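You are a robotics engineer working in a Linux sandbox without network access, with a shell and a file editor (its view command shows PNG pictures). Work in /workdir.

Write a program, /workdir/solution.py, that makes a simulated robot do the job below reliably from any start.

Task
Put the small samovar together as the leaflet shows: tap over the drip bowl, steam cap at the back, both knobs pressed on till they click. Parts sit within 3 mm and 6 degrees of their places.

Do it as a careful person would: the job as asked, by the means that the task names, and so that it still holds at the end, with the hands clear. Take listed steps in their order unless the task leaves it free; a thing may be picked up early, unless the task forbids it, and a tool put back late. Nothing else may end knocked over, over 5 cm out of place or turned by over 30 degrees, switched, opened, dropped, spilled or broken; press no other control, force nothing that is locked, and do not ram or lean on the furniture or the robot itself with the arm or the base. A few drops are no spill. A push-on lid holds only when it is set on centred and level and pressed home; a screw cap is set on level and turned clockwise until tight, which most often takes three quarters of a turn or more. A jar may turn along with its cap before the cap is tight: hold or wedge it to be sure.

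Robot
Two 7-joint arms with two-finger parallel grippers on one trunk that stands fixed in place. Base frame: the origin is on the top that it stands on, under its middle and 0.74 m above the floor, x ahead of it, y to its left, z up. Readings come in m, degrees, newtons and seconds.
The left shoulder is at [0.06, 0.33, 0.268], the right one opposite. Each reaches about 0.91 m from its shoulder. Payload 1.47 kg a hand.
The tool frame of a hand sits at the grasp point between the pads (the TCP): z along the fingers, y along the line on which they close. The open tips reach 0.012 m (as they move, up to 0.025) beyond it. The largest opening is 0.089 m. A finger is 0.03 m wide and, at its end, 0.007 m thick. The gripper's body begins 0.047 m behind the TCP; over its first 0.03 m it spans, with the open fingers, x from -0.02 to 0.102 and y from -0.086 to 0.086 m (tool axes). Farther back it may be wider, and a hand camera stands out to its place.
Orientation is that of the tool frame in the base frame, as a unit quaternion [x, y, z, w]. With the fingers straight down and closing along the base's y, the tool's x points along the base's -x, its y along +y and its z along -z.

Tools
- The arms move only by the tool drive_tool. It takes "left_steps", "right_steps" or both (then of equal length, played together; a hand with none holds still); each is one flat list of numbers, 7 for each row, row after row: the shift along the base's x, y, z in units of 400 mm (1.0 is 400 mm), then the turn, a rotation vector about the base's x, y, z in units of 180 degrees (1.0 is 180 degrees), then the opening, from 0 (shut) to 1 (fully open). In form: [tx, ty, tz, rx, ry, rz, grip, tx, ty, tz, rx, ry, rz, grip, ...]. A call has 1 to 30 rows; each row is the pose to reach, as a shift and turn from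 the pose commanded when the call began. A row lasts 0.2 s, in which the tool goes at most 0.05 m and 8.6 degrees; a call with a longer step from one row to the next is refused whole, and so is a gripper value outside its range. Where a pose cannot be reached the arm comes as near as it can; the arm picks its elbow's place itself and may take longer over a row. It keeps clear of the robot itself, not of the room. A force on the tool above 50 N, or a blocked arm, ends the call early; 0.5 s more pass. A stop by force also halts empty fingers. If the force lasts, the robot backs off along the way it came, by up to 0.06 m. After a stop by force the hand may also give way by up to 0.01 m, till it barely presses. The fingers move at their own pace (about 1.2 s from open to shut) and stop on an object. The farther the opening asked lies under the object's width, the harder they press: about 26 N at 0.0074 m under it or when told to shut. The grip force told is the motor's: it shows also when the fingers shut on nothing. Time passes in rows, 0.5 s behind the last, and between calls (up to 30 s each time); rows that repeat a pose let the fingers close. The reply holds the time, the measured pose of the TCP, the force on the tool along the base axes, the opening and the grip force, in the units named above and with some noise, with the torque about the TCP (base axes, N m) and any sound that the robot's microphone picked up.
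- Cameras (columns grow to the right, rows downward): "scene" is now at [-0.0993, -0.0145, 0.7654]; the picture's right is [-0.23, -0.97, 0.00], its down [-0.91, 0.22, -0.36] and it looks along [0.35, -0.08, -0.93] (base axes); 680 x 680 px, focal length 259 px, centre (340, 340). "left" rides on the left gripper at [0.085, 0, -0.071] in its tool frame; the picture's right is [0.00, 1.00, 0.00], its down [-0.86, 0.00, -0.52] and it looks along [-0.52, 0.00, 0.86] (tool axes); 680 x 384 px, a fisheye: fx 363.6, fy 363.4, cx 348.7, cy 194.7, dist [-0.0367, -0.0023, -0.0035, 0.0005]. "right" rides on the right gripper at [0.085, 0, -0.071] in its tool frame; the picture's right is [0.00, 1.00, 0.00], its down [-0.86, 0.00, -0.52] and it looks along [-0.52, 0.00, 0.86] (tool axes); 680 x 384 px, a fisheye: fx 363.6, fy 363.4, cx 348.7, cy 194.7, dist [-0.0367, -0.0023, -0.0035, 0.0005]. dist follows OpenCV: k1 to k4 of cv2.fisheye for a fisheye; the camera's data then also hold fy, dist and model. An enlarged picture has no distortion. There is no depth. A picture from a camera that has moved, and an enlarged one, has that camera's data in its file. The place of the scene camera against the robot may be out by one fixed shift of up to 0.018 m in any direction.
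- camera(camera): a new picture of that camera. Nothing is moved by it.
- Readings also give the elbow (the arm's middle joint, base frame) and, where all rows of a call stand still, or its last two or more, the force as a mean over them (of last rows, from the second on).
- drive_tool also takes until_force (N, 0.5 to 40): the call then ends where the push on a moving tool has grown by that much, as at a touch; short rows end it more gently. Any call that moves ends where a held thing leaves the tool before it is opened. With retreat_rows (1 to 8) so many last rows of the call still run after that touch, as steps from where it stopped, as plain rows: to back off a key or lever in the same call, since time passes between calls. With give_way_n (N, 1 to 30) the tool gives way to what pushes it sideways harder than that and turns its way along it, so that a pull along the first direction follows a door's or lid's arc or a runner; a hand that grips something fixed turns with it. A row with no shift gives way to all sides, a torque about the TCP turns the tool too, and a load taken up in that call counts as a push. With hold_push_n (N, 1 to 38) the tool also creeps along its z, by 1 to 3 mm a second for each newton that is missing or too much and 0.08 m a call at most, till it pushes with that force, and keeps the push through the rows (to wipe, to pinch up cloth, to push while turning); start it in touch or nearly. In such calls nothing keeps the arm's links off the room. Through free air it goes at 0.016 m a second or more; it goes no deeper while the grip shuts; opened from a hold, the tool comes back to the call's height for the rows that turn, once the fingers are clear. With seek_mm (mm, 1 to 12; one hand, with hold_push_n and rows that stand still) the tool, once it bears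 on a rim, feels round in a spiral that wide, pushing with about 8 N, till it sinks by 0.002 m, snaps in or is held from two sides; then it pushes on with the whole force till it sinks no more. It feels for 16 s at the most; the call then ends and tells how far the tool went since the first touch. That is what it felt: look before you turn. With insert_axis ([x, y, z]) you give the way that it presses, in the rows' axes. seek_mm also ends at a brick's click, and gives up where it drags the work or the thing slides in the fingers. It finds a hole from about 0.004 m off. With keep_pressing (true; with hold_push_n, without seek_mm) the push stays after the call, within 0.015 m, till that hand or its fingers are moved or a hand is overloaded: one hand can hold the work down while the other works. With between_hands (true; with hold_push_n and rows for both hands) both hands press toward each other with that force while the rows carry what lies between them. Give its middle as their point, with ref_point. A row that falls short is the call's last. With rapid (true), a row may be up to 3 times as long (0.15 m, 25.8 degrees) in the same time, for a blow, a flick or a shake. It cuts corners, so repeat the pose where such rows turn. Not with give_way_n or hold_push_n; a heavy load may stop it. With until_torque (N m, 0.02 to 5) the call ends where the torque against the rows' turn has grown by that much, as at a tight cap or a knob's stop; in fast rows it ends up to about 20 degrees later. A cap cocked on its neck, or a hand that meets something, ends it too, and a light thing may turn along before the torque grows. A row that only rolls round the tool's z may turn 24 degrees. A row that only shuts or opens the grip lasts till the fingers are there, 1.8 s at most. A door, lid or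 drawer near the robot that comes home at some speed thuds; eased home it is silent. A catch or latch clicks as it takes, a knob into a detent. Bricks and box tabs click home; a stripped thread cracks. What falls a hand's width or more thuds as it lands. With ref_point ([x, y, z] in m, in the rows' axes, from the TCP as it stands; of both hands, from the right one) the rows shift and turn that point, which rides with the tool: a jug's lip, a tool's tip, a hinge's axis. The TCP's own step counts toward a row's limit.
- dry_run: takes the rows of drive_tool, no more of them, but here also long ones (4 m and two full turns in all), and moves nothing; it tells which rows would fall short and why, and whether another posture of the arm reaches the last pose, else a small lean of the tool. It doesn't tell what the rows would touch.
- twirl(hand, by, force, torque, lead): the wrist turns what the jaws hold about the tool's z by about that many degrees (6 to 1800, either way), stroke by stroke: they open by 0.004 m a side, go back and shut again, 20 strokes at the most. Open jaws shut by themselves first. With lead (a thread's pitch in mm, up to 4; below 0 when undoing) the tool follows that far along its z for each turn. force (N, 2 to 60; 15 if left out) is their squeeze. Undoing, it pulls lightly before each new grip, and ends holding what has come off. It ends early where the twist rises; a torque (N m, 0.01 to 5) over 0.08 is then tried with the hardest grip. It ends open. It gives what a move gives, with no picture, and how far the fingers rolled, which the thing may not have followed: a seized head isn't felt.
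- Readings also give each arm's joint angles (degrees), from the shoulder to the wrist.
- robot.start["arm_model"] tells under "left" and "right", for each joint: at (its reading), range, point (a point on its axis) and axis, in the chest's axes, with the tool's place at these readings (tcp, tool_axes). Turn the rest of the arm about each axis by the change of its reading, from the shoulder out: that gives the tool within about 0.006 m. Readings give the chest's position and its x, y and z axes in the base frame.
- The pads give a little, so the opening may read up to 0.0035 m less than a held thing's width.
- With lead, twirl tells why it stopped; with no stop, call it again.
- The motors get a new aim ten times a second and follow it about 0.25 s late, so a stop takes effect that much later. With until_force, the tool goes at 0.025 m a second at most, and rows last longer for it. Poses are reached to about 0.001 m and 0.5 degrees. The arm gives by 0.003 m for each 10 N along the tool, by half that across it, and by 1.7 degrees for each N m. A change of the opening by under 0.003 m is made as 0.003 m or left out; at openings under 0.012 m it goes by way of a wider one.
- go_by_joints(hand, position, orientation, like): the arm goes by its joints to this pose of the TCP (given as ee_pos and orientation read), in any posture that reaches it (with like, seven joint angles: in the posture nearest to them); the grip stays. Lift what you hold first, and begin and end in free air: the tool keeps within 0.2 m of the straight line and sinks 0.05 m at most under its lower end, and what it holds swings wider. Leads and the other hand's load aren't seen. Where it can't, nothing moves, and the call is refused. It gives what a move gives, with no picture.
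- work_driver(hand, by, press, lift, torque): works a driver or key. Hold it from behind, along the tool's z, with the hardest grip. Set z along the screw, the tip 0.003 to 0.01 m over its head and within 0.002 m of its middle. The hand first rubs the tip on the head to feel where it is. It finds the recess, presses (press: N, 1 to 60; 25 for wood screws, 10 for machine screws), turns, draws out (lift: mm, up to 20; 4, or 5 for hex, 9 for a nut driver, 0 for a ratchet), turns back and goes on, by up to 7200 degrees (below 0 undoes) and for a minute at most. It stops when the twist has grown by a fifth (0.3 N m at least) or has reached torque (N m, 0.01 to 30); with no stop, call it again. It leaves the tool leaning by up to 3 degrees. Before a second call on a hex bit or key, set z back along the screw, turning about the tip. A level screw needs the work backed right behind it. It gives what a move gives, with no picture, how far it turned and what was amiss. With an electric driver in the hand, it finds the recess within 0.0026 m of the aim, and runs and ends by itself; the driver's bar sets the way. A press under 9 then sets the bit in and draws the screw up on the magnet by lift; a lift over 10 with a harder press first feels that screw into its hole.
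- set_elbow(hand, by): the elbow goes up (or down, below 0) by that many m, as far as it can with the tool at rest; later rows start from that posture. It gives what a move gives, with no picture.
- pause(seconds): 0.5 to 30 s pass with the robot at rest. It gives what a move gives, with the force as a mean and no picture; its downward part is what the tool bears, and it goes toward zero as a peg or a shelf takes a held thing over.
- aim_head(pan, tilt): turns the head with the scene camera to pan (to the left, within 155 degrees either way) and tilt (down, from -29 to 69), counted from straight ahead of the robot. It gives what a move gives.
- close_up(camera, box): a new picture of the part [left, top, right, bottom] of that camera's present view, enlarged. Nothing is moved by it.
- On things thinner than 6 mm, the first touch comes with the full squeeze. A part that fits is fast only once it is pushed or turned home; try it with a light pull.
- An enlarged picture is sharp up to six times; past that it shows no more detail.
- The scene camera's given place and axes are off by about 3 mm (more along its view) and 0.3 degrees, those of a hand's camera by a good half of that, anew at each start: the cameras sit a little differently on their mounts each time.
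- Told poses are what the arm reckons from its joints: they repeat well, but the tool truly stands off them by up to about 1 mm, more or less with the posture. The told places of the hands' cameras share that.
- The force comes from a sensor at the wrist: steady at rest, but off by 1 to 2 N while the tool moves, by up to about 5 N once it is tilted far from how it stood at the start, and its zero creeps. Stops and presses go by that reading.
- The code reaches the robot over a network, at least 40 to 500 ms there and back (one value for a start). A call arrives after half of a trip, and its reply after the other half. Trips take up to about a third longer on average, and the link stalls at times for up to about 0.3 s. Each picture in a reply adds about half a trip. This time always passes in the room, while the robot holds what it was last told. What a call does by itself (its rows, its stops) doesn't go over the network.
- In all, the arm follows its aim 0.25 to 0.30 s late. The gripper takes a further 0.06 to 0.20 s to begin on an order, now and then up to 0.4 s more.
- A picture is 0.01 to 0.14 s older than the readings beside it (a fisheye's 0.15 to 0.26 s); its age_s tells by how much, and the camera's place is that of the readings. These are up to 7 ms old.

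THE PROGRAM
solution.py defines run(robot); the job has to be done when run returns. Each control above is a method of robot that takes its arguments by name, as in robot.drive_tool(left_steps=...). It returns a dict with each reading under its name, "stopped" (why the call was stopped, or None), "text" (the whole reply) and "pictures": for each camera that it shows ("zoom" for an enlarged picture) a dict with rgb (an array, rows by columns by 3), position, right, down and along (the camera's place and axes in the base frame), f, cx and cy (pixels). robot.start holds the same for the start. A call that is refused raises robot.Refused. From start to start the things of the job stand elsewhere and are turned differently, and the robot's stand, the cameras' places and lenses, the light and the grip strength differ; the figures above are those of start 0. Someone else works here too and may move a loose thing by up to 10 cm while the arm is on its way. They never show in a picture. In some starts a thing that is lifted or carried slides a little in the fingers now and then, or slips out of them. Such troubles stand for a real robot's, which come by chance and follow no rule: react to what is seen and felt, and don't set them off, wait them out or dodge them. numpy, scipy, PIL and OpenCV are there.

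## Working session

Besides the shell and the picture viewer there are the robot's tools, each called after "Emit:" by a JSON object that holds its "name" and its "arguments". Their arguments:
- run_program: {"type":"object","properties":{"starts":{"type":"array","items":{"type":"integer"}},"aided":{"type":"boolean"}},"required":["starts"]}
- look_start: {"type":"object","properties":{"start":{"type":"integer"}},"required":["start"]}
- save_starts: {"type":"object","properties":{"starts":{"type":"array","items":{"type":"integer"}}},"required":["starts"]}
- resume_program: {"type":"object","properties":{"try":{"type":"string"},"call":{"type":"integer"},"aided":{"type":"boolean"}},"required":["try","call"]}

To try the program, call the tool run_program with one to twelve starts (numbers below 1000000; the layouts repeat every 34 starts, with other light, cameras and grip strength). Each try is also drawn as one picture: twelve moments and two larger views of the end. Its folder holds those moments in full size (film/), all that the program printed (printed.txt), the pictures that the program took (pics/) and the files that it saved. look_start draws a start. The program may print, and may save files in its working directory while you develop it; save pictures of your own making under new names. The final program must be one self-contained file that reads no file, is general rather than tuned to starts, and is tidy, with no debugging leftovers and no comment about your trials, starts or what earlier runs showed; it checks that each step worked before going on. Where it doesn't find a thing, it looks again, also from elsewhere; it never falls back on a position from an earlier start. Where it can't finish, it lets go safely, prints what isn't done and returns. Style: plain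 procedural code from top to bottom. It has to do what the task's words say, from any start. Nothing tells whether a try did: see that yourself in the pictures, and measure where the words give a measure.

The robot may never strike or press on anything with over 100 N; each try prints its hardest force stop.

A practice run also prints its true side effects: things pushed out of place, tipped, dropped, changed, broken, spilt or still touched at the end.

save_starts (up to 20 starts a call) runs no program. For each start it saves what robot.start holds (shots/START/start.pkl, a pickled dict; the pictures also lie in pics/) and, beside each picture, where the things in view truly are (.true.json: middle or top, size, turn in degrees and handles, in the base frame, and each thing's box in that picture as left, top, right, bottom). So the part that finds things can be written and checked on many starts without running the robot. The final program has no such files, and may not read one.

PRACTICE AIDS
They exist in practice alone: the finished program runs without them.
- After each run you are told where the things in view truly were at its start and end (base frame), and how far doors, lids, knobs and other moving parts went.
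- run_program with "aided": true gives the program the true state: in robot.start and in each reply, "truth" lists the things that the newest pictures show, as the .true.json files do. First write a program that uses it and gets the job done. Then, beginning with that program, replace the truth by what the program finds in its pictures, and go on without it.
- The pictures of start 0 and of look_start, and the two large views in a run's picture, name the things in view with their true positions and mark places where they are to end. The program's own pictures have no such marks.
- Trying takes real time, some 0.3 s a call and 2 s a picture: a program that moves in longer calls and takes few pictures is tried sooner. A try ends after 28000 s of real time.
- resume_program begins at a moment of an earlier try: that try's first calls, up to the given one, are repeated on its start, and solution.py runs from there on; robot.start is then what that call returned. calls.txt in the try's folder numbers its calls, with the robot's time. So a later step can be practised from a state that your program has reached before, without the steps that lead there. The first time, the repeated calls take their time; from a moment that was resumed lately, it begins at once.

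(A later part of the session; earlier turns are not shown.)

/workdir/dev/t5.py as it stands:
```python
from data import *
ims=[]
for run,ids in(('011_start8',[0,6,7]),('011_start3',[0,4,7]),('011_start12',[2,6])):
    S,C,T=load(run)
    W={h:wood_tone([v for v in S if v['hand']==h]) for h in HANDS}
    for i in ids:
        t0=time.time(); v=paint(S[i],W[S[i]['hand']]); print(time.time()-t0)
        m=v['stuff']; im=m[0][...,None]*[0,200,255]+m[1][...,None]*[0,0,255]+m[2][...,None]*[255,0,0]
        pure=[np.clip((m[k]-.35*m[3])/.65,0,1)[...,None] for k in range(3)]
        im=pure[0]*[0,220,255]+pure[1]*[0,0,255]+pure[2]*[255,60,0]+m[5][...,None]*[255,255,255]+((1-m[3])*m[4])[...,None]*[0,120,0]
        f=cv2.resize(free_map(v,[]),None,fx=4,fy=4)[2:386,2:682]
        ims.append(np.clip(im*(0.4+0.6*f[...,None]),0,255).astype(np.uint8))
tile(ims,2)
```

```bash
cd /workdir && cat src/j_scene.py; cat dev/x_fault.py; cat dev/x_dbg.py; cat /tmp/t5.py
```

```text
# ---------------------------------------------------------------- knowing where things are

# The leaflet's order: each part, what it sits on, where (mm) and how deep it goes in (mm).
STEPS = [
    ('grate', 'foot', (0, 0, 36.5), 24),
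    ('bowl', 'foot', (0, -BOWL_AT, 7.6), 4),
    ('tank', 'foot', (0, 0, 49), 19),
    ('plug', 'tank', (0, -TAP, 33.6), 21),
    ('cover', 'tank', (0, 0, 105.8), 55),
    ('cap', 'cover', (0, STUD, 10.7), 10.5),
    ('knob', 'cover', (STUD, 0, 10.5), 9.7),
    ('knob', 'cover', (-STUD, 0, 10.5), 9.7),
    ('crown', 'cover', (0, 0, 28.3), 26),
    ('damper', 'tank', (0, 0, 152), 8),
]
BY_SIZE = ('foot', 'tank', 'cover', 'crown', 'bowl', 'grate', 'damper', 'plug', 'cap', 'knob', 'knob')
TABLE, SURE = np.array([0.3, 0, 0]), 0.56
AWAY = pose([0, 0, -1])


def survey():
    """Looks the table over and lists what is on it. A part that isn't found is marked lost."""
    for hand in ('right', 'left', 'right'):
        if not STATE[hand].get('parked'):
            STATE[hand]['parked'] = park(hand)
    views = []
    for turn in (0, -15, 15):
        views += survey_views('right', turn) + survey_views('left', turn)
        things = [find_leaflet(views)]
        log('survey leaflet', things[0]['sure'], things[0]['pose'])  #dbg
        if things[0]['sure'] > SURE:
            break
    for kind in BY_SIZE:
        p, sure = identify(kind, views, things, TABLE, 0.85)
        log('survey', kind, sure, p)  #dbg
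        things.append({'kind': kind, 'pose': p if sure > SURE else AWAY, 'placed': False,
                       'at seat': False, 'measured': False, 'set down': 0})
    for _ in range(2):
        things.append(find_board(views, things))
        log('survey board', things[-1]['sure'], things[-1]['kind'], things[-1]['pose'])  #dbg
    STATE['things'] = things


def lost(thing):
    return bool(thing['pose'][2, 3] < -0.5)


def parts_on(thing):
    """The parts that have been set on a thing, and those on them."""
    return [above for part in STATE['things'] if part['placed'] and part['parent'] is thing
            for above in [part] + parts_on(part)]


def move_with(thing, new):
    """Gives a thing a new pose; the parts that sit on it go along."""
    move = new @ inv(thing['pose'])
    for part in [thing] + parts_on(thing):
        part['pose'] = move @ part['pose']


def the(kind):
    return next(thing for thing in STATE['things'] if thing['kind'] == kind)


def joined(thing):
    """A thing and all that would move along with it."""
    built = [the('foot')] + parts_on(the('foot'))
    return built if any(part is thing for part in built) else [thing]


def found_at(thing, p):
    root = joined(thing)[0]
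    move_with(root, p @ inv(thing['pose']) @ root['pose'])


def footing(thing):
    """The point under a thing's middle at the height where it is to be looked for."""
    return np.r_[middle_of(thing)[:2], thing['pose'][2, 3] if thing['placed'] else 0]


def search(thing):
    """Finds a part that isn't where it was: round there first, then all over the table."""
    kind, others = thing['kind'], others_than(*joined(thing))
    for attempt in range(lost(thing), 3):
        if attempt == 0:
            middle, reach = footing(thing), 0.2
            views = watch(round_about(middle + 0.09 * UP, 0.08), 0.33, solids(tall(others)), count=3)
        else:
            middle, reach = TABLE + footing(thing) * UP, 0.85
            hands = [hand for hand in HANDS if STATE[hand]['held']] or HANDS
            views = sum((survey_views(hand, RNG.uniform(-25, 25)) for hand in hands), [])
        p, sure = identify(kind, views, others, middle, reach) if views else (AWAY, 0)
        log('search', kind, attempt, sure, p)  #dbg
        if sure > SURE:
            joined(thing)[0]['measured'] = False
            return found_at(thing, p)
    STATE['vain searches'] += 1
    raise Trouble(f'the {kind} is nowhere to be seen')


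def refine(thing, views, shift, tilt, spin):
    """Fits a thing that is near its pose, with the parts on it, to the views.

    Returns its pose and the share of the edges that were found.
    """
    body, p, tries = [thing] + parts_on(thing), thing['pose'], []
    hides, ways = solids(tall(others_than(*body))), free_ways(thing['kind'], p, shift, tilt, spin)
    for turn in np.arange(-12, 13, 2.4) if thing['kind'] in KEYED else [0]:
        guess = p @ pose(turn=about(UP, turn)) @ inv(p)
        move, found = fit([(shape, guess @ q) for shape, q in solids(body)], views, 2.5 * shift, ways,
                          hides, rounds=4)
        off = turn_between(move @ guess, np.eye(4))
        tries.append((found - off / 500, move @ guess @ p, found))
    return max(tries, key=lambda t: t[0])[1:]


def close_views(thing):
    shape, middle = SHAPES[thing['kind']], middle_of(thing)
    points = carry(thing['pose'], shape['skin'][RNG.choice(len(shape['skin']), 60)])
    for far in max(0.18, 0.09 + 1.4 * shape['radius']) + np.array([0, 0.06, 0.12]):
        views = watch(points - points.mean(0) + middle, far, solids(tall(others_than(thing))),
                      round_about(middle, 0.9 * shape['radius'] + 0.018))
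        if views:
            return views
    raise Trouble(f"neither camera gets near the {thing['kind']}")


def inspect(thing):
    """Measures a part from close by; looks for it if it isn't there."""
    kind, shape = thing['kind'], SHAPES[thing['kind']]
    tilt = 0.2 if kind == 'foot' or thing['placed'] else 2
    for _ in range(3):
        if not lost(thing):
            views = close_views(thing)
            p, sure = identify(kind, views, others_than(*joined(thing)), footing(thing),
                               0.02 + shape['radius'] / 3, True)
            if sure > SURE:
                found_at(thing, p)
                p, found = refine(thing, views, MM, tilt, 2)
                log('inspect', kind, len(views), sure, found, p); show(views, [(shape, p)], 'inspect ' + kind)  #dbg
                if found > 0.5:
                    joined(thing)[0]['measured'] = True
                    return found_at(thing, p)
            log('inspect failed', kind, len(views), sure); show(views, [(shape, p)], 'miss ' + kind)  #dbg
        search(thing)
    raise Trouble(f"the {kind} can't be made out")


def inspect_samovar():
    """Measures where the samovar stands so far, and how its cover is turned."""
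    inspect(the('tank') if the('tank')['placed'] else the('foot'))
    cover = the('cover')
    if cover['placed']:
        p, found = refine(cover, close_views(cover), 0.7 * MM, 0.2, 1.5)
        log('cover again', found, p)  #dbg
        if found > 0.5:
            move_with(cover, p)


def gone(view):
    """The loose things that a wide view should show close by but doesn't, each once for a place."""
    missing = []
    for thing in STATE['things']:
        if thing['kind'] in BY_SIZE and not thing['placed'] and not lost(thing) and 'in hand' not in thing:
            shape, middle = SHAPES[thing['kind']], middle_of(thing)
            if (norm(middle - view['camera'][:3, 3]) < 0.25 + 4 * shape['radius']
                    and norm(middle - thing.get('sought at', -UP)) > 0.015):
                free = free_map(view, solids(tall(others_than(thing))))
                weight, own = look_up(view, free, carry(thing['pose'], shape['skin'][::7])[None], [OTHER])
                if weight.mean() > 0.4 and own.sum() < 0.35 * weight.sum():
                    missing.append(thing)
    return missing


def seat_error(thing):
    """How far a part is from its seat: across, in height, in tilt and in turn."""
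    off = inv(seat_pose(thing)) @ thing['pose']
    turn = wrap(heading(off), KEYED[thing['kind']]) if thing['kind'] in KEYED else 0
    return norm(off[:2, 3]), off[2, 3], angle(off[:3, 2], UP), abs(turn)


def check_seat(thing):
    """Measures a part that was set in, and what it sits on. Tells whether it is in its place."""
    parent, views = thing['parent'], close_views(thing)
    p, found = refine(parent, views, 0.5 * MM, 0.2, 0.7)
    log('parent', parent['kind'], found, (p - parent['pose'])[:3, 3] * 1000)  #dbg
    if found > 0.5:
        thing['pose'] = p @ inv(parent['pose']) @ thing['pose']
        move_with(parent, p)
    p, found = refine(thing, views, 1.2 * MM, 2, 2)
    if found < 0.62:
        seat = thing['pose']
        for _ in range(24):
            thing['pose'] = seat @ pose(RNG.uniform([-4, -4, 0], [4, 4, 14]) * MM, rot(RNG.normal(0, 0.15, 3)))
            other, better = refine(thing, views, 2 * MM, 6, 6)
            p, found = (other, better) if better > found + 0.05 else (p, found)
        thing['pose'] = seat
    show(views, [(SHAPES[thing['kind']], p)] + solids([parent]), 'seat ' + thing['kind'])  #dbg
    if found < 0.45:
        thing['at seat'] = False
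        raise Trouble(f"the {thing['kind']} isn't at its seat")
    thing['pose'] = p
    across, height, tilt, turn = seat_error(thing)
    log('seat', thing['kind'], found, across * 1000, height * 1000, tilt, turn)  #dbg
    most = {'bowl': 2.6, 'knob': 5}.get(thing['kind'], 3.2) * MM
    return across < 4.5 * MM and height < most and tilt < 5.5 and turn < (2 if thing['kind'] == 'tank' else 4)
_line_up,_push_home,_once=line_up,push_home,set()
def line_up(thing,plan):
    goal=_line_up(thing,plan); k=thing['kind']
    if k in('tank','plug','cover') and k not in _once:
        _once.add(k); log('FAULT turn',k); return goal@pose(turn=about(UP,{'tank':5,'plug':9,'cover':-8}[k]))
    if k in('bowl','cap','damper') and k not in _once:
        _once.add(k); log('FAULT shift',k); return shifted(goal,np.array([{'bowl':6,'cap':3,'damper':4}[k],0,0])*MM)
    return goal
def push_home(hand,thing,zero,floor,most):
    if thing['kind']=='knob' and 'knob' not in _once:
        _once.add('knob'); log('FAULT no push'); return False
    return _push_home(hand,thing,zero,floor,most)
import time,pickle
_T0=time.time(); _N=[0]
def _f(x):
    if isinstance(x,np.ndarray) and x.shape==(4,4): return f"[{x[0,3]:.4f} {x[1,3]:.4f} {x[2,3]:.4f} t{angle(x[:3,2],UP):.1f} y{heading(x):.1f}]"
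    if isinstance(x,np.ndarray): return '['+' '.join(f'{v:.2f}' if abs(v)<20 else f'{v:.0f}' for v in x.ravel())+']'
    if isinstance(x,(float,np.floating)): return f'{x:.2f}'
    return str(x)
def log(*a):
    with open('log.txt','a') as f: f.write(f"{STATE['reply']['clock']:.0f} "+' '.join(_f(x) for x in a)+'\n')
def show(views,things,name):
    for view in views:
        scale=480/max(view['rgb'].shape[:2])
        im=(255*(view['rgb'][:,:,::-1]/255.)**.75).astype(np.uint8); im=cv2.resize(im,None,fx=scale,fy=scale,interpolation=cv2.INTER_AREA)
        eye=view['camera'][:3,3]
        for k,(s,p) in enumerate(things):
            P=carry(p,outline(s,spot(inv(p),eye))[0]); P=P[~hidden(P,eye,view['hides']+things[:k]+things[k+1:])]
            for u in (project(view,P)+0.5)*scale-0.5:
                x,y=int(round(u[0])),int(round(u[1]))
                if 0<=x<im.shape[1] and 0<=y<im.shape[0]: im[y,x:x+2]=(0,255,0) if k==0 else (255,80,0)
        _N[0]+=1; cv2.putText(im,f"{_N[0]} {name} {STATE['reply']['clock']:.0f}",(3,14),0,0.5,(255,0,255),1); cv2.imwrite(f"v{_N[0]:03d}_{name.replace(' ','_')}.jpg",im)
import sys; sys.path.insert(0,'/workdir/dev')
from why import *
t=prep('10','plug'); f=the('foot'); move_with(f,pose([.295,.129,0],about(UP,-66)))
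for hd in (84,174):
  t['pose']=pose([.089,.035,.0115],about(UP,hd+180 if hd==84 else hd)@about([1,0,0],-100)); p=t['pose']; print(p[:3,2],middle_of(t),carry(p,SHAPES['plug']['hull'])[:,2].min())
  room=room_of(others_than(t))
  for name,aim in (('up',table_aim(t,(0,))),('lying',table_aim(t,(95,110,125))),('rough',table_aim(t,()))):
    G=free_grasps(t,aim,HANDS); print(name,len(G),desc(t,plan_move(t,aim)))
    for g in G[::len(G)//4+1]:
        T=p@g['grasp']; hb=hand_balls(g['width']+SLACK)
        print('  ',round(g['cost'],1),round(g['width']*1e3),round(angle(T[:3,2],-UP)),'pole',round(ball_gap(place_balls(T,hb),POLE)*1e3),[reach_cost(h,T[None]).round(1)[0] for h in HANDS],[find_posture(h,[shifted(T,HOVER*back_way(T)),T],room,hb) is not None for h in HANDS])
```

```bash
cd /workdir && cat src/f_arm.py src/g_move.py
```

```text
# ---------------------------------------------------------------- arm and hand models

OPEN = 0.0888
DOWN = about([1, 0, 0], 180)
CAMERA = pose([0.085, 0, -0.071], about([0, 1, 0], -31.1) @ about(UP, 90))
PARKED = np.array([-83.0, -27, 0, 121, 0, 86, 0])
POLE = np.array([[0, 0, 0, 0.068]] + [[-0.03, 0, z, 0.06] for z in np.arange(0.03, 0.85, 0.05)])


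def tip_reach(gap):
    """How far the finger tips stand beyond the TCP; they swing on 55 mm links."""
    return np.sqrt(0.055 ** 2 - (gap / 2 - 0.0089) ** 2) - 0.0295


def hand_balls(gap):
    """Balls (x, y, z, radius) that fill the hand, in the tool frame."""
    y, z = gap / 2 / MM, tip_reach(gap) / MM
    finger = [(x, y + 3.5, z - d, 3.7) for x in (-12, -6, 0, 6, 12)
              for d in (3.6, 9, 15, 21, 28, 35)]
    finger += [(x, y + 8.7, z - d, 5.2) for x in (-3, 3) for d in (15, 22, 29, 36)]
    finger += [(x, y + 8 + k * (12 - y), z - 45 + k * (-10 - z), 8.5)
               for x in (-7, 7) for k in (0, 0.33, 0.66)]
    finger += [(0, y + 20, z - 56, 10), (0, y + 30, z - 64, 9), (0, 0.7 * y + 47, -40 - 0.6 * y, 10),
               (0, 0.4 * y + 44, -78, 10)]
    half = finger + [(x, w, -61, 16) for x in (-6, 13) for w in (0, 19, 37)]
    half += [(2, 0, -86, 29), (2, 26, -86, 29), (-46, 7, -88, 13), (-46, 7, -103, 13),
             (0, 17, -118, 36), (0, 10, -145, 40), (0, 46, -163, 12)]
    rest = [(0, 0, -178, 40), (91, 0, -81, 20), (45, 0, -114, 9), (58, 0, -106, 9), (70, 0, -98, 9)]
    return np.array(half + [(x, -w, h, r) for x, w, h, r in half if w] + rest) * MM


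def read_arm(start, hand):
    model, axes = start['arm_model'][hand], np.array(start['chest axes']).T
    points = np.array(model['point'] + [model['tcp']]) @ axes.T + start['chest position']
    axis = unit(np.array(model['axis']) @ axes.T)
    cross = np.cross(np.eye(3), axis[:, None])
    return dict(at=np.array(model['at']), limits=np.array(model['range']).T, points=points,
                axis=axis, cross=cross,
                tool=Rotation.from_matrix(axes @ np.array(model['tool_axes']).T).as_matrix())


def forward(hand, joints):
    """For rows of joint angles: the joints' places and axes and the tool's pose."""
    arm = STATE[hand]['arm']
    a = np.radians(joints - arm['at'])[..., None, None]
    turns = np.eye(3) + np.sin(a) * arm['cross'] + (1 - np.cos(a)) * (arm['cross'] @ arm['cross'])
    turn, places, axes = np.eye(3), [np.tile(arm['points'][0], (len(joints), 1))], []
    for j in range(7):
        turn = turn @ turns[:, j]
        axes.append(turn @ arm['axis'][j])
        places.append(places[-1] + turn @ (arm['points'][j + 1] - arm['points'][j]))
    return np.stack(places[:7], 1), np.stack(axes, 1), pose(places[7], turn @ arm['tool'])


def solve_joints(hand, joints, goal, rounds=25):
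    """The least change of each row of joints that reaches goal, and whether it does."""
    low, high = STATE[hand]['arm']['limits'] + [[3], [-3]]
    for i in range(rounds + 1):
        places, axes, tool = forward(hand, joints)
        miss = np.hstack([goal[..., :3, 3] - tool[:, :3, 3],
                          0.2 * rotvec(goal[..., :3, :3] @ tool[:, :3, :3].transpose(0, 2, 1))])
        if i == rounds or norm(miss).max() < 0.1 * MM:
            return joints, norm(miss) < 0.5 * MM
        slope = np.concatenate([np.cross(axes, tool[:, None, :3, 3] - places), 0.2 * axes], 2)
        for _ in range(2):
            gram = slope.transpose(0, 2, 1) @ slope + 5e-5 * np.eye(6)
            step = np.degrees(slope @ np.linalg.solve(gram, miss[..., None]))[..., 0]
            slope = slope * ~((joints <= low) & (step < 0) | (joints >= high) & (step > 0))[..., None]
        step *= np.minimum(1, 30 / (np.abs(step).max(1, keepdims=True) + 1e-9))
        joints = np.clip(joints + step, low, high)


def arm_balls(hand, joints):
    """Balls round the links, and the tool's pose: 2 at the shoulder, 7 up to the elbow, then the rest."""
    places, axes, tool = forward(hand, joints)
    shoulder, upper, elbow, wrist, flange = places[:, [1, 2, 3, 4, 6]].transpose(1, 0, 2)
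    bend = wrist - axes[:, 4] * np.sum((wrist - elbow) * axes[:, 4], 1, keepdims=True) * 0.75
    back, aside = flange - 0.1 * tool[:, :3, 2], axes * (-1 if hand == 'left' else 1)
    balls = [(shoulder + 0.046 * aside[:, 1], 0.061), (shoulder + 0.087 * aside[:, 1], 0.056)]
    balls += [(shoulder + k * (upper - shoulder) + out * aside[:, 1], radius) for k, out, radius in (
        (0.25, 0.05, 0.06), (0.5, 0, 0.07), (0.75, 0, 0.06), (1, 0, 0.06))]
    balls += [(elbow + 0.032 * aside[:, 3], 0.062), (elbow - 0.025 * aside[:, 3], 0.058),
              ((elbow + bend) / 2, 0.068)]
    balls += [(bend + k * (wrist - bend), 0.055) for k in (0, 0.2, 0.4, 0.6)]
    balls += [(bend + 0.8 * (wrist - bend), 0.062), (wrist - 0.033 * aside[:, 5], 0.06),
              (wrist + 0.015 * aside[:, 5], 0.05), ((wrist + back) / 2, 0.052), (back, 0.048),
              ((back + flange) / 2, 0.042)]
    return np.stack([np.c_[p, np.full(len(p), r)] for p, r in balls], 1), tool


def column_balls(hand, waist=0.066):
    x, y, _ = STATE[hand]['arm']['points'][0]
    return np.array([[x, y, z, waist if 0 < z < 0.18 else 0.066] for z in np.arange(0, 0.28, 0.03)])


def keep_out(hand):
    """Balls round an arm's column that the robot lets no hand into; they reach farther ahead."""
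    x, y, _ = STATE[hand]['arm']['points'][0]
    ahead = [[x + 0.018, y, z, 0.06] for z in np.arange(0, 0.28, 0.03)]
    return np.vstack([column_balls(hand, 0.054), ahead])


def place_balls(tool, balls):
    middles = carry(tool, balls[:, :3])
    return np.concatenate([middles, np.broadcast_to(balls[:, 3:], middles.shape[:-1] + (1,))], -1)


def robot_part(hand, joints, gap, spare=0):
    """Balls round one arm and its hand, larger by spare."""
    links, tool = arm_balls(hand, joints[None])
    grip = hand_balls(gap)
    return np.vstack([links[0], place_balls(tool[0], grip[grip[:, 3] > 0.005])]) + [0, 0, 0, spare]


def ball_gap(a, b):
    """The least gap between each row of balls a and the balls b."""
    square = (np.sum(a[..., :3] ** 2, -1)[..., None] + np.sum(b[..., :3] ** 2, -1)[..., None, :]
              - 2 * a[..., :3] @ np.swapaxes(b[..., :3], -1, -2))
    return ((np.sqrt(np.abs(square)) - b[..., None, :, 3]).min(-1) - a[..., 3]).min(-1)


def room_gap(room, balls, far=0.04):
    """The least gap, up to far, between each row of balls and the table or the room's points."""
    gap = np.minimum(balls[..., 2] - balls[..., 3], far)
    for low, high in ((0, 0.012), (0.012, 1)):
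        some = (balls[..., 3] >= low) & (balls[..., 3] < high)
        if some.any():
            bound = far + balls[some][:, 3].max()
            near = room.query(balls[some][:, :3], distance_upper_bound=bound)[0]
            gap[some] = np.minimum(gap[some], near - balls[some][:, 3])
    return gap.min(-1)


def body_gap(hand, joints, room, load, spare=0):
    """The arm's least gap to the room and to the robot, and the tool's pose; load is in the hand.

    spare is kept in addition from the columns and the other arm. Joint angles that the arm
    failed to reach count as an obstacle too.
    """
    links, tool = arm_balls(hand, joints)
    small, other = load[:, 3] <= 0.0095, other_hand(hand)
    load = place_balls(tool, np.vstack([load[~small], load[small][::5]]))
    whole, front = (np.concatenate([links[:, first:], load], 1) for first in (2, 9))
    gaps = [room_gap(room, links), ball_gap(whole, POLE) - 0.002,
            ball_gap(whole, STATE[other]['balls']) - 0.005 - spare,
            ball_gap(whole, keep_out(other)) - spare, ball_gap(load, keep_out(hand)) - spare,
            ball_gap(links[:, 9:], column_balls(hand)) - 0.001,
            ball_gap(front, links[:, :2]) - 0.003, ball_gap(front[:, 5:], links[:, 2:6]),
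            np.min([links[..., 0] + 0.3, 0.95 - np.abs(links[..., 1])], (0, 2))]
    gaps += [(np.abs(joints - barred).max(1) - 5) * 2 * MM for barred in STATE[hand]['barred']]
    return np.min(gaps, 0), tool


def other_hand(hand):
    return HANDS[hand == 'left']


def between(a, b, length=0.01, degrees=4):
    """Poses on the straight way from a to b, b included."""
    spin = rotvec(b[:3, :3] @ a[:3, :3].T)
    shift = b[:3, 3] - a[:3, 3]
    count = int(max(norm(shift) / length, np.degrees(norm(spin)) / degrees)) + 1
    share = np.arange(1, count + 1)[:, None] / count
    return pose(a[:3, 3] + share * shift, rot(share * spin) @ a[:3, :3])


def posture_cost(hand, joints):
    low, high = STATE[hand]['arm']['limits']
    slack = np.minimum(joints - low, high - joints)
    return (np.sum(np.maximum(0, 1 - slack / 22) ** 2, 1) * 2
            + 3 * np.maximum(0, 1 - np.abs(joints[:, 5]) / 35) ** 2
            + np.abs(joints[:, [2, 4]]).sum(1) / 300 + 0.7 * (joints[:, 5] < 0)
            + 0.5 * np.maximum(0, 1 - joints[:, 3] / 35))


def reach_cost(hand, tools):
    """A rough cost of reaching tool poses: inf out of the wrist's range, more near ones that failed."""
    wrist = tools[:, :3, 3] - 0.3 * tools[:, :3, 2] - STATE[hand]['arm']['points'][1]
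    far, inward = norm(wrist), np.maximum(0, -np.sum(tools[:, :2, 2] * unit(wrist[:, :2]), 1))
    cost = inward + 8 * np.maximum(0, far - 0.6) + 8 * np.maximum(0, 0.25 - far)
    for failed in STATE[hand]['failed'] if len(tools) else ():
        near = norm(tools[:, :3, 3] - failed[:3, 3]) < 0.1
        cost += 4 * near * np.maximum(0, 1 - turn_between(tools, failed) / 40)
    body = MM * np.array([[0, -60, -70, 15], [0, 60, -70, 15], [0, 0, -90, 30], [0, 0, -200, 45],
                          [-46, 0, -95, 15], [91, 0, -81, 20]])
    fixed = np.vstack([keep_out('left'), keep_out('right'), POLE])
    gap = ball_gap(place_balls(tools, body), fixed)
    cost += 60 * np.maximum(0, 0.03 - gap)
    return np.where((far < 0.74) & (far > 0.12) & (gap > 0.008), cost, np.inf)


def find_posture(hand, stations, room, load, near=None):
    """Joints at the first of the stations from which the tool goes straight through the others.

    Returns the joints and their cost, or None.
    """
    near = joints_now(hand) if near is None else near
    low, high = STATE[hand]['arm']['limits']
    seeds = RNG.uniform(low, high, (50, 7)) * RNG.choice([0.1, 0.4, 1], (50, 1))
    seeds[:, 3], seeds[:36, 5] = RNG.uniform(60, 170, 50), RNG.uniform(20, 120, 36)
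    seeds[:, 6] = RNG.uniform(low[6], high[6], 50)
    joints, good = solve_joints(hand, np.vstack([near, seeds]), stations[-1], 20)
    joints, cost = joints[good], np.zeros(good.sum())
    way = [stations[-1]] + [p for a, b in zip(stations[::-1], stations[-2::-1])
                            for p in between(a, b, 0.03, 12)]
    for goal in way:
        if not len(joints):
            return None
        moved, good = solve_joints(hand, joints, goal, 8)
        gap = body_gap(hand, moved, room, load)[0]
        good &= (gap > 0.008) & (np.abs(moved - joints).max(1) < 25)
        cost = np.maximum(cost, posture_cost(hand, moved) + 30 * np.maximum(0, 0.03 - gap))
        joints, cost = moved[good], cost[good]
    if not len(joints):
        return None
    best = np.argmin(cost + norm(joints - near) / 250)
    return joints[best], cost[best]


def find_path(hand, goal, room, load):
    """A clear way through joint space to goal: two trees grown toward each other, then shortened.

    The tool keeps pointing downward, and a tank in it stays as upright as can be.
    """
    start, held = joints_now(hand), STATE[hand]['held']
    axis, lean = (held['in hand'][:3, 2], 12) if held and held['kind'] == 'tank' else (-UP, 100)
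    low, high = STATE[hand]['arm']['limits'] + [[4], [-4]]
    ends = np.array([start, goal])
    end_gap, end_tool = body_gap(hand, ends, room, load, 0.012)
    load_gap = room_gap(room, place_balls(end_tool, load))
    lean = max(lean, angle(end_tool[:, :3, :3] @ axis, UP).max() + 5)
    if body_gap(hand, ends, room, load)[0][1] < 0.002:
        return None

    def clear_share(a, b):
        count = int(np.abs(b - a).max() / 2.5) + 2
        joints = np.linspace(a, b, count)
        gap, tool = body_gap(hand, joints, room, load, 0.012)
        away = norm(joints[:, None] - ends)
        good = gap > np.minimum(0.012, (end_gap - 0.002 + away * 2e-4).min(1))
        good &= room_gap(room, place_balls(tool, load)) > np.minimum(
            0.03, (load_gap - 0.003 + away * 6e-4).min(1))
        good &= angle(tool[:, :3, :3] @ axis, UP) < lean
        return 1.0 if good.all() else max(np.argmin(good) - 2, 0) / (count - 1)

    trees, path = [[[start]], [[goal]]], [start, goal] if clear_share(start, goal) == 1 else None
    for i in range(1200):
        if path:
            break
        grown, rest, lean = trees[i % 2], trees[1 - i % 2], lean + 0.03
        aim = grown[RNG.integers(len(grown))][-1]
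        if RNG.random() < 0.4:
            higher = shifted(forward(hand, aim[None])[2][0], RNG.normal([0, 0, 0.1], 0.06))
            aim = solve_joints(hand, aim[None], higher, 6)[0][0]
        else:
            aim = np.clip(aim + RNG.random() * (rest[0][0] - aim) + RNG.normal(0, 30, 7), low, high)
        for tree in (grown, rest):
            branch = min(tree, key=lambda b: norm(b[-1] - aim))
            share = clear_share(branch[-1], aim)
            if share == 0:
                break
            aim = branch[-1] + share * (aim - branch[-1])
            tree.append(branch + [aim])
            if tree is rest and share == 1:
                path = trees[0][-1] + trees[1][-1][-2::-1]
    for _ in range(40 if path and len(path) > 2 else 0):
        i, j = np.sort(RNG.choice(len(path) - 1, 2, replace=False))
        a, b = (path[k] + RNG.choice([0, 1, RNG.random()]) * (path[k + 1] - path[k]) for k in (i, j))
        shorter = path[:i + 1] + [a, b] + path[j + 1:]
        shorter = [q for q, r in zip(shorter, shorter[1:]) if norm(q - r) > 1e-6] + [goal]
        if len(shorter) <= max(len(path), 4) and clear_share(a, b) == 1:
            path = shorter
        if len(path) <= 2:
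            break
    return path
# ---------------------------------------------------------------- moving the robot

STATE = {}


class Trouble(Exception):
    """A step went wrong in a way that calls for a fresh look and another go."""


def begin(robot):
    STATE.clear()
    STATE.update({'robot': robot, 'reply': robot.start, 'things': [], 'active': None,
                  'steadying': None, 'troubles': 0, 'vain searches': 0})
    for hand in HANDS:
        STATE[hand] = dict(arm=read_arm(robot.start, hand), aim=tool_now(hand), grip=1.0, held=None,
                           mount=np.eye(4), calibrated=False, wood=None, barred=[], failed=[])
        stand_by(hand)


def stand_by(hand, spare=0.02):
    """Notes where an arm stands while the other one works."""
    STATE['active'] = None
    STATE[hand]['balls'] = robot_part(hand, joints_now(hand), reading(hand, 'width'), spare)


def take_over(hand):
    """Makes an arm the working one; it will be parked before the other one moves."""
    STATE['active'] = hand
    STATE[hand]['balls'] = robot_part(hand, PARKED, OPEN, 0.02)


def failure(hand, tool, words):
    """A Trouble at a tool pose, which later plans then shun."""
    STATE[hand]['failed'].append(tool)
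    return Trouble(words)


def others_than(*these):
    return [thing for thing in STATE['things'] if all(thing is not one for one in these)]


def room_of(things):
    points = np.vstack([carry(p, shape['skin']) for shape, p in solids(things)])
    return cKDTree(points, leafsize=32, balanced_tree=False, compact_nodes=False)


def reading(hand, name):
    return np.array(STATE['reply'][f'{hand}_{name}'])


def joints_now(hand):
    return reading(hand, 'joint angles')


def tool_now(hand):
    return pose(reading(hand, 'ee_pos'), Rotation.from_quat(reading(hand, 'orientation')).as_matrix())


def drive(hand, poses, **options):
    """Takes the tool through poses, one a row. Returns why it stopped early, if it did."""
    me = STATE[hand]
    for first in range(0, len(poses), 30):
        rows, aim = np.array(poses[first:first + 30]), me['aim']
        steps = np.c_[(rows[:, :3, 3] - aim[:3, 3]) / 0.4, rotvec(rows[:, :3, :3] @ aim[:3, :3].T) / np.pi,
                      np.full(len(rows), me['grip'])]
        reply = STATE['robot'].drive_tool(**{hand + '_steps': steps.ravel().tolist()}, **options)
        STATE['reply'], me['aim'] = reply, rows[-1]
        if reply.get('heard'): log('  SOUND', reply['heard'])  #dbg
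        if reply['stopped'] or 'out of reach' in reply['text']:
            if 'as much as was asked' not in str(reply['stopped']): log('  STOP', reply['stopped'] or reply['text'][-300:])  #dbg
            way = np.concatenate([between(a, b, 0.2 * MM, 0.5) for a, b in zip([aim, *rows], rows)])
            now = tool_now(hand)
            me['aim'] = way[np.argmin(norm(way[:, :3, 3] - now[:3, 3]) + turn_between(way, now) * MM / 5)]
            return reply['stopped'] or 'out of reach'
    return None


def line(hand, goal, length=0.02, rest=0, **options):
    return drive(hand, list(between(STATE[hand]['aim'], goal, length, 6)) + [goal] * rest, **options)


def settle(hand, goal):
    """Takes the tool to goal through free air, and trims it if it then reads clearly off."""
    for _ in range(3):
        why = line(hand, goal, rest=1)
        if why:
            raise failure(hand, goal, f'the {hand} arm was stopped: {why}')
        now = tool_now(hand)
        if norm(now[:3, 3] - goal[:3, 3]) < 1.1 * MM and turn_between(now, goal) < 0.8:
            break
        log('  settle', (now - goal)[:3, 3] * 1000, np.degrees(rotvec(now[:3, :3] @ goal[:3, :3].T)))  #dbg
        STATE[hand]['aim'] = now
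    if norm(now[:3, 3] - goal[:3, 3]) > 4 * MM or turn_between(now, goal) > 3:
        raise failure(hand, goal, f'the {hand} arm falls short')


def set_gap(hand, gap):
    STATE[hand]['grip'] = float(np.clip(gap / OPEN, 0, 1))
    drive(hand, [STATE[hand]['aim']] * 2)


def go_joints(hand, joints):
    """One short move by the joints, or by rows where the robot refuses that. Tells if it got there."""
    me = STATE[hand]
    way = forward(hand, np.linspace(joints_now(hand), joints, 7)[1:])[2]
    try:
        STATE['reply'] = STATE['robot'].go_by_joints(
            hand=hand, position=way[-1, :3, 3].tolist(), like=joints.tolist(),
            orientation=Rotation.from_matrix(way[-1, :3, :3]).as_quat().tolist())
        if STATE['reply'].get('heard'): log('  SOUND', STATE['reply']['heard'])  #dbg
        me['aim'] = tool_now(hand) if STATE['reply']['stopped'] else way[-1]
    except STATE['robot'].Refused:
        log('  REFUSED', hand, joints_now(hand).round(), joints.round(), joints_now(other_hand(hand)).round())  #dbg
        drive(hand, [p for a, b in zip([me['aim'], *way], way) for p in between(a, b, 0.02, 6)])
        log('  driven', joints_now(hand) - joints)  #dbg
    why, held = STATE['reply']['stopped'], me['held']
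    if held and not holding(hand):
        raise Trouble(f"the {held['kind']} slipped out")
    there = np.allclose(me['aim'], way[-1]) and np.abs(joints_now(hand) - joints).max() < 40
    if not there:
        me['barred'].append(joints)
    if why:
        raise Trouble(f'the {hand} arm was stopped: {why}')
    return there


def travel(hand, path):
    """Follows a way through joint space in short stretches. Tells whether it came to the end."""
    for a, b in zip(path, path[1:]):
        for joints in np.linspace(a, b, int(np.abs(b - a).max() / 45) + 2)[1:]:
            if not go_joints(hand, joints):
                return False
    return True


def load_balls(hand):
    """Balls round the hand and what it holds, in the tool frame."""
    balls, held = hand_balls(reading(hand, 'width')), STATE[hand]['held']
    if held is None:
        return balls
    return np.vstack([balls, place_balls(held['in hand'], SHAPES[held['kind']]['balls'])])


def camera_pose(place, target, turn):
    """The tool pose that puts the hand's camera at place, facing target, its top toward turn."""
    along = unit(np.subtract(target, place))
    right = unit(np.cross(along, turn))
    return pose(place, np.stack([right, np.cross(along, right), along], 1)) @ inv(CAMERA)
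```

```bash
cd /workdir && cat src/h_look.py; cat dev/why.py; cat dev/sum.py; cat build.py
```

```text
# ---------------------------------------------------------------- taking pictures

def fingers(tool, gap):
    return [(SHAPES['finger'], tool @ pose([0, s * gap / 2, tip_reach(gap)], about(UP, 90 - 90 * s)))
            for s in (1, -1)]


def robot_balls(hand):
    """Balls round all of the robot that can stand in the way of the hand's camera."""
    other = other_hand(hand)
    own = hand_balls(reading(hand, 'width'))
    own = own[(own[:, 3] > 0.008) & (own[:, 0] < 0.04)]
    return np.vstack([place_balls(tool_now(hand), own), place_balls(tool_now(other), hand_balls(OPEN)),
                      arm_balls(hand, joints_now(hand)[None])[0][0, :-2],
                      arm_balls(other, joints_now(other)[None])[0][0],
                      column_balls(hand, 0.052), column_balls(other, 0.052), POLE])


def snap(hand, points=None):
    """A view from the hand's camera, enlarged round the points if any are given."""
    me, tool = STATE[hand], tool_now(hand)
    mend = tool @ me['mount'] @ inv(tool)
    if points is None:
        picture = STATE['robot'].camera(camera=hand)['pictures'][hand]
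    else:
        lens = dict(STATE['robot'].start['pictures'][hand], camera=mend @ tool @ CAMERA)
        pixels, size = project(lens, points), np.array(lens['rgb'].shape[1::-1])
        low, high = np.clip(pixels.min(0) - 8, 0, size), np.clip(pixels.max(0) + 8, 0, size)
        half = np.clip((high - low) / 2, 50, size / 2)
        middle = np.clip((low + high) / 2, half, size - half)
        frame = [int(v) for v in (*(middle - half), *(middle + half))]
        picture = STATE['robot'].close_up(camera=hand, box=frame)['pictures']['zoom']
    if me['held']:
        me['held']['pose'] = tool @ me['held']['in hand']
    view = make_view(picture, mend, fingers(tool, reading(hand, 'width')), robot_balls(hand))
    return view if me['wood'] is None else paint(view, me['wood'])


def round_about(middle, radius):
    return middle + sphere_points(40) * radius


def middle_of(thing):
    return spot(thing['pose'], SHAPES[thing['kind']]['middle'])


def calibrate(hand):
    """Finds how the camera truly sits on the hand from where it sees the hand's own fingers."""
    set_gap(hand, 0.03)
    tool = tool_now(hand)
    pair = fingers(tool, reading(hand, 'width'))
    view = snap(hand, np.vstack([carry(p, shape['hull']) for shape, p in pair]))
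    view.update(hides=[], balls=np.zeros((0, 4)))
    eye, along = view['camera'][:3, 3], tool[:3, 2]
    tries = [pose(along * d) for d in np.arange(-12, 13, 4) * MM]
    fits = [fit([(shape, t @ p) for shape, p in pair], [view], 4 * MM, [3 * MM] * 3 + [0.15] * 3,
                pivot=eye, rounds=4) for t in tries]
    best = np.argmax([found for _, found in fits])
    if fits[best][1] > 0.66:
        STATE[hand]['mount'] = inv(tool) @ inv(fits[best][0] @ tries[best]) @ tool @ STATE[hand]['mount']
    set_gap(hand, OPEN)
    return fits[best][1] > 0.66


def room_for(hand):
    """What a hand has to keep clear of; before the survey, all that could stand on the table."""
    if STATE['things']:
        return room_of(others_than(STATE[hand]['held']))
    across = np.arange(-0.7, 0.7, 0.02)
    return cKDTree(np.vstack([grid(np.arange(0.1, 0.75, 0.02), across, [0.12, 0.19]),
                              grid(np.arange(0.46, 0.75, 0.02), across[10:-10], [0.27])]))


def go_by(hand, joints, room):
    """Takes an arm through free air to these joint angles, once the other is out of its way."""
    if STATE['active'] == other_hand(hand):
        park(other_hand(hand))
    take_over(hand)
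    for _ in range(3):
        path = find_path(hand, joints, room, load_balls(hand))
        if not path or len(path) > 2: log('path', hand, path and len(path), joints.round())  #dbg
        if not path:
            break
        if travel(hand, path):
            drive(hand, [STATE[hand]['aim']])
            return True
    return False


def go_to(hand, goals, most=1.6):
    """Takes the tool to the first of the goals that it reaches well."""
    room, load, failures = room_for(hand), load_balls(hand), 0
    for goal in goals:
        if room_gap(room, place_balls(goal, load)) > 0.015 and failures < 3:
            posture = find_posture(hand, [goal], room, load)
            if posture and posture[1] < most:
                if go_by(hand, posture[0], room):
                    return True
                failures += 1
    return False


def park(hand):
    """Takes a hand out to its side, high above everything."""
    take_over(hand)
    spare = shifted(forward(hand, PARKED[None])[2], np.outer((0.04, 0.08, 0.12), UP))
    done = go_by(hand, PARKED, room_for(hand)) or go_to(hand, spare)
    stand_by(hand)
    return done


def survey_views(hand, turn=0):
    """Wide views from above of the part of the table that a hand reaches."""
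    me, side = STATE[hand], 1 if hand == 'left' else -1
    column, views = me['arm']['points'][0] * [1, 1, 0], []
    for way, aim in ((-52, 0.3), (-35, 0.6), (0, 0.3), (42, 0.3)):
        out = about(UP, way * side + turn)[:, 0]
        if go_to(hand, [camera_pose(column + (0.36 + d) * out + [0, 0, 0.48 + d], column + aim * out, out)
                        for d in (0, 0.02, 0.04)]):
            me['calibrated'] = me['calibrated'] or calibrate(hand)
            views.append(snap(hand))
    if me['wood'] is None and views:
        me['wood'] = wood_tone(views)
        views = [paint(view, me['wood']) for view in views]
    return views


def watch_poses(hand, points, far, hides, others):
    """Tool poses that show points from above, and from another side than the other views do."""
    middle, held = points.mean(0), STATE[hand]['held']
    yaw, lean, way = grid(np.arange(0, 360, 30), (0, 20, 40), np.arange(0, 360, 45)).T
    yaw, lean, way = (v[(lean > 0) | (way == 0)] for v in (yaw, lean, way))
    turns = about(about(UP, way)[:, :, 0], lean) @ about(UP, yaw) @ DOWN
    tools = pose(middle - turns @ spot(CAMERA, [0, -far * (0.25 if held else 0.07), far]), turns)
    eyes, out = (tools @ CAMERA)[:, :3, 3], middle - STATE[hand]['arm']['points'][0]
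    cost = lean / (2 if held else 20) + angle(turns[:, :, 0], out * [1, 1, 0]) / 150 + reach_cost(hand, tools)
    cost[angle(eyes - middle, UP) > 55] = np.inf
    for view in others:
        cost += np.maximum(0, 40 - angle(middle - eyes, middle - view['camera'][:3, 3])) / 6
    for i in np.flatnonzero(np.isfinite(cost)):
        cost[i] += 6 * hidden(points, eyes[i], hides).mean()
    return tools[np.argsort(cost)[:min(60, np.isfinite(cost).sum())]]


def watch(points, far, hides, zoom=None, count=2):
    """Views of points from different sides, by the hand that is best placed for it."""
    hands = [hand for hand in HANDS if STATE[hand]['held']] or sorted(HANDS, key=lambda hand: abs(
        norm(points.mean(0) - STATE[hand]['arm']['points'][0]) - 0.4) - 0.15 * (hand == STATE['active']))
    views = []
    for hand in hands:
        while len(views) < count and go_to(hand, watch_poses(hand, points, far, hides, views), 2.5):
            views.append(snap(hand, zoom))
    return views
from off import *
def prep(run,kind,nth=0):
    things=setup([r for r in RUNS if r.endswith('start'+run)][0]); k=1
    get=lambda kind:[t for t in things if t['kind']==kind and not(kind=='knob' and t['placed'])][0]
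    for kd in('grate','bowl','tank','plug','cover','cap','knob','knob','crown','damper'):
        t=get(kd); par,at,depth=SE[kd]; at=np.array(at)*MM
        if kd=='knob': at=at*[k,1,1]; k=-k
        t.update(parent=get(par),seat=at,depth=depth*MM); t['set down']=0
        if kd==kind:
            if nth==0: return t
            nth-=1
        t['pose']=seat_pose(t); t['placed']=True
if __name__=='__main__':
  for a in sys.argv[1:]:
    run,kind=a.split(':'); t=prep(run,kind); p=t['pose']; print('==',a,p[:3,3],p[:3,2],'low',carry(p,SHAPES[kind]['hull'])[:,2].min())
    near=sorted([(room_of([o]).query(middle_of(t))[0],o['kind']) for o in others_than(t)])[:4]; print([(round(d*1000),k) for d,k in near])
    for name,aim in (('seat',seat_aim(t)),('table',table_aim(t,{'cap':(0,10,20),'tank':(0,),'plug':(0,),'knob':(0,8)}.get(kind,(0,20,40,60)))),('lying',table_aim(t,(95,110,125))),('rough',table_aim(t,()))):
        G=free_grasps(t,aim,HANDS); room=room_of(others_than(t))
        print(name,len(aim['frames']),'grasps',len(G),[(float(round(g["cost"],1)),round(angle((p@g['grasp'])[:3,2],-UP)),[float(round(reach_cost(h,(p@g["grasp"])[None])[0],1)) for h in HANDS],len(free_ends(g,aim,room)[0])) for g in G[:1]+G[5::len(G)//4+1]],desc(t,plan_move(t,aim)))
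import sys,glob,re
for d in sorted(glob.glob(f'/workdir/runs/{sys.argv[1]}_start*'),key=lambda s:int(s.split('start')[1])):
    try: L=open(d+'/log.txt').read().split('\n')
    except: print(d,'no log'); continue
    out=[]
    for l in L:
        w=l.split()
        if len(w)<2 or not w[0].isdigit(): continue
        if w[1]=='plan': out.append(f"{w[2][:3]}{'' if w[5]=='True' else '>T'}:{w[3][0]}{float(w[4]):.0f}")
        elif w[1]=='TROUBLE': out.append(f"[{w[0]} {' '.join(w[2:])[:60]}]")
        elif w[1]=='seat' and (float(w[4])>1.8 or abs(float(w[5]))>2.1 or float(w[6])>2.5 or float(w[3])<.6): out.append(f"(seat {' '.join(w[3:])})")
        elif w[1]=='SOUND': out.append('*'+w[2]+'*')
        elif w[1]=='REFUSED': out.append('R')
        elif w[1]=='STOP': out.append(f"<{w[0]} {' '.join(w[2:])[:70]}>")
        elif w[1]=='search': out.append(f'?{w[2]}{w[3]}={w[4]}')
        elif w[1]=='inspect' and w[2]=='failed': out.append(f'miss({w[3]} {w[5]})')
        elif w[1]=='path' and w[3]=='None': out.append('nopath')
    print(d.split('/')[-1],L[-2].split()[0] if L[-2].split() else '',' '.join(out)[:int(sys.argv[2]) if len(sys.argv)>2 else 900])
import glob,sys,re
def source(): return '\n\n'.join(open(f).read().rstrip('\n')+'\n' for f in sorted(glob.glob('/workdir/src/*.py')))
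if __name__=='__main__':
    s=source()
    if len(sys.argv)==1: s=''.join(l for l in s.splitlines(True) if not l.rstrip().endswith('#dbg'))
    for extra in sys.argv[1:]: s+='\n\n'+open(extra).read()
    compile(s,'solution.py','exec'); open('/workdir/solution.py','w').write(s)
```

```bash
cd /workdir && cat runs/03[0-3]_start*/log.txt | awk '$2=="height"{print $3}' | sort -n | awk '{a[NR]=$1} END{print NR; for(i=1;i<=8;i++) printf "%s ",a[i]; print ""; for(i=NR-8;i<=NR;i++) printf "%s ",a[i]; print ""}'; grep -n -E "FAULT|TROUBLE|height|seat " runs/035_start11/log.txt | head -60
```

```text
272
-5.73 -4.18 -3.72 -3.37 -2.28 -2.07 -2.02 -1.97 
1.50 1.53 1.61 1.74 1.89 1.90 1.93 2.16 2.19 
30:168 height -0.32
32:183 seat grate 0.73 1.38 -0.48 0.67 0
43:231 FAULT shift bowl
58:259 TROUBLE the bowl didn't go in
66:271 height 0.63
68:285 seat bowl 0.75 0.83 -0.27 0.53 0
80:334 FAULT turn tank
83:340 height -1.79
86:359 seat tank 0.78 0.95 -1.30 0.30 0.91
99:441 FAULT turn plug
125:481 height -13.70
130:516 TROUBLE the plug isn't at its seat
138:623 TROUBLE there is no way to take the plug
140:641 TROUBLE there is no way to take the plug
142:659 TROUBLE there is no way to take the plug
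144:677 TROUBLE there is no way to take the plug
146:695 TROUBLE there is no way to take the plug
148:712 TROUBLE there is no way to take the plug
150:730 TROUBLE there is no way to take the plug
152:749 TROUBLE there is no way to take the plug
154:766 TROUBLE there is no way to take the plug
156:783 TROUBLE there is no way to take the plug
158:800 TROUBLE there is no way to take the plug
160:817 TROUBLE there is no way to take the plug
162:834 TROUBLE there is no way to take the plug
164:852 TROUBLE there is no way to take the plug
```

```bash
cd /workdir && grep -B8 -A4 -E "height -[3-9]" runs/03[0-3]_start*/log.txt | sed 's/runs\///; s/\/log.txt//' | cut -c1-150
```

```text
030_start2-936   push 0.51 [-0.20 -0.10 6.70]
030_start2-938   push 0.31 [-2.10 -1.00 10.60]
030_start2-939   push 0.01 [-2.90 -1.50 12.30]
030_start2-941   push -0.69 [-1.50 -0.70 14.30]
030_start2-942   push -2.69 [-1.90 -0.50 15.30]
030_start2-944   push -3.39 [-1.50 -1.80 18.10]
030_start2-946   push -4.79 [-0.80 -0.20 18.20]
030_start2-947 held 0.77 [0.09 0.07 0.20] [0.12 0.20 0.00]
030_start2:947 height -4.18
030_start2-962   push 6.87 [-0.20 -0.10 -0.20]
030_start2-964   push 5.17 [-0.10 -0.10 0.60]
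030_start2-966   push 5.07 [-0.90 -0.70 4.40]
030_start2-967   push 4.97 [-1.40 0.10 8.70]
--
030_start4-880   push -0.88 [-0.20 -0.60 4.50]
030_start4-881   push -0.98 [-1.10 -0.20 8.40]
030_start4-883   push -1.08 [-1.20 -2.40 12.50]
030_start4-884   push -1.18 [-1.70 -3.30 14.40]
030_start4-885   push -2.88 [-0.50 -1.10 14.90]
030_start4-886   SOUND snap
030_start4-886   push -4.98 [-1.60 -0.20 15.70]
030_start4-888 held 0.81 [-1.22 -0.09 -1.76] [-0.21 -1.58 -0.00]
030_start4:888 height -3.37
030_start4-891 path right 4 [38 -58 2.00 153 2.00 85 -21]
030_start4-904 parent cover 0.87 [-1.10 -0.49 -0.44]
030_start4-904 seat knob 0.81 0.46 0.73 0.40 0
030_start4-912 path right 4 [16.00 -63 -52 168 132 -71 -144]
--
032_start19-969   push 1.20 [-0.90 -0.70 8.70]
032_start19-970   push 1.10 [-1.70 -0.60 12.20]
032_start19-972   push 0.30 [-0.20 -0.40 14.70]
032_start19-973   push -1.50 [-0.60 -0.50 15.70]
032_start19-974   push -2.10 [-1.00 0.00 18.60]
032_start19-976   push -3.80 [-0.80 0.20 18.50]
032_start19-977   push -5.60 [-0.70 -0.20 18.50]
032_start19-979 held 0.76 [1.96 -0.20 1.28] [-0.47 -2.93 0.01]
032_start19:979 height -5.73
032_start19-988   push 6.86 [0.10 0.40 0.20]
032_start19-989   push 5.86 [-0.50 -1.00 3.00]
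032_start19-991   push 5.76 [-1.00 -0.30 5.40]
032_start19-992   push 5.66 [-1.80 -0.80 9.10]
--
032_start19-1367   push 1.85 [-0.60 -2.40 10.90]
032_start19-1368   push 1.75 [-1.20 0.90 13.50]
032_start19-1370   push 1.75 [-2.00 0.50 15.40]
032_start19-1371   push 1.25 [-0.70 -1.50 18.20]
032_start19-1373   push -0.05 [-1.40 -1.40 19.50]
032_start19-1374   push -1.25 [-0.60 1.20 20]
032_start19-1375   push -4.55 [1.90 -1.60 18.10]
032_start19-1377 held 0.85 [-2.47 -0.32 -0.67] [-0.41 0.55 -0.00]
032_start19:1377 height -3.72
032_start19-1391 parent tank 0.62 [0.01 0.28 -0.10]
032_start19-1391 seat damper 0.92 0.75 0.74 0.52 0
```

```bash
cd /workdir && sed -n 96,131p runs/035_start11/log.txt | cut -c1-150; cat runs/03[0-3]_start*/log.txt | awk '$2=="inserted"{gsub(/[\[\]]/,""); print $7, $10}' | sort -n | head -8
```

```text
440 target 0.49 [-1.28 0.59 -0.12]
441 held 0.81 [0.53 0.17 -0.75] [0.48 -0.40 -0.00]
441 target 0.43 [0.51 0.27 0.01]
441 FAULT turn plug
445 inserted 0 0 [-0.07 0.35 20] [0.20 0.20 0.90]
446 held 0.83 [0.15 0.28 -0.34] [0.15 -0.47 0.00]
450 inserted 0 1 [-0.14 1.69 19.31] [-0.10 0.00 0.70]
452   push 19.21 [-0.60 -1.20 3.90]
453   push 19.21 [0.00 -1.10 7.00]
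454   push 19.21 [-0.60 -2.40 10.60]
456   push 19.11 [-1.80 -2.10 14.00]
457   push 19.31 [-1.60 -3.10 17.20]
459   push 19.21 [-0.20 -2.80 19.80]
460   push 19.11 [-0.60 -2.10 21]
461   push 19.01 [-1.40 -1.90 24]
463   push 17.21 [-1.40 -0.70 24]
464   push 15.71 [-0.10 -0.90 24]
466   push 14.71 [-1.80 -1.60 27]
467   push 12.81 [-0.80 -1.40 27]
468   push 11.21 [-0.70 -1.40 27]
470   push 9.61 [-1.10 0.30 27]
471   push 7.91 [0.30 0.70 28]
473   push 5.71 [-0.60 -0.90 28]
474   push 3.01 [-0.60 0.40 26]
476   push 1.61 [0.30 0.80 26]
477   push -1.49 [-0.80 -1.00 27]
478   push -3.19 [0.50 0.90 26]
480   push -14.69 [1.40 -2.50 12.90]
481 held 0.37
481 height -13.70
486 path right 4 [-83 -27 0.00 121 0.00 86 0.00]
501 path left 4 [54 -37 2.00 154 1.00 63 -5.00]
506 path left 4 [39 -37 16.00 153 11.00 63 137]
516 parent tank 0.43 [-0.61 0.41 0.69]
516 TROUBLE the plug isn't at its seat
520 path left 4 [57 -37 -1.00 154 -0.00 63 -4.00]
-2.49 0.60
-1.86 0.60
-1.86 7.00
-1.83 0.80
-1.81 1.70
-1.72 1.70
-1.63 1.40
-1.60 1.50
```

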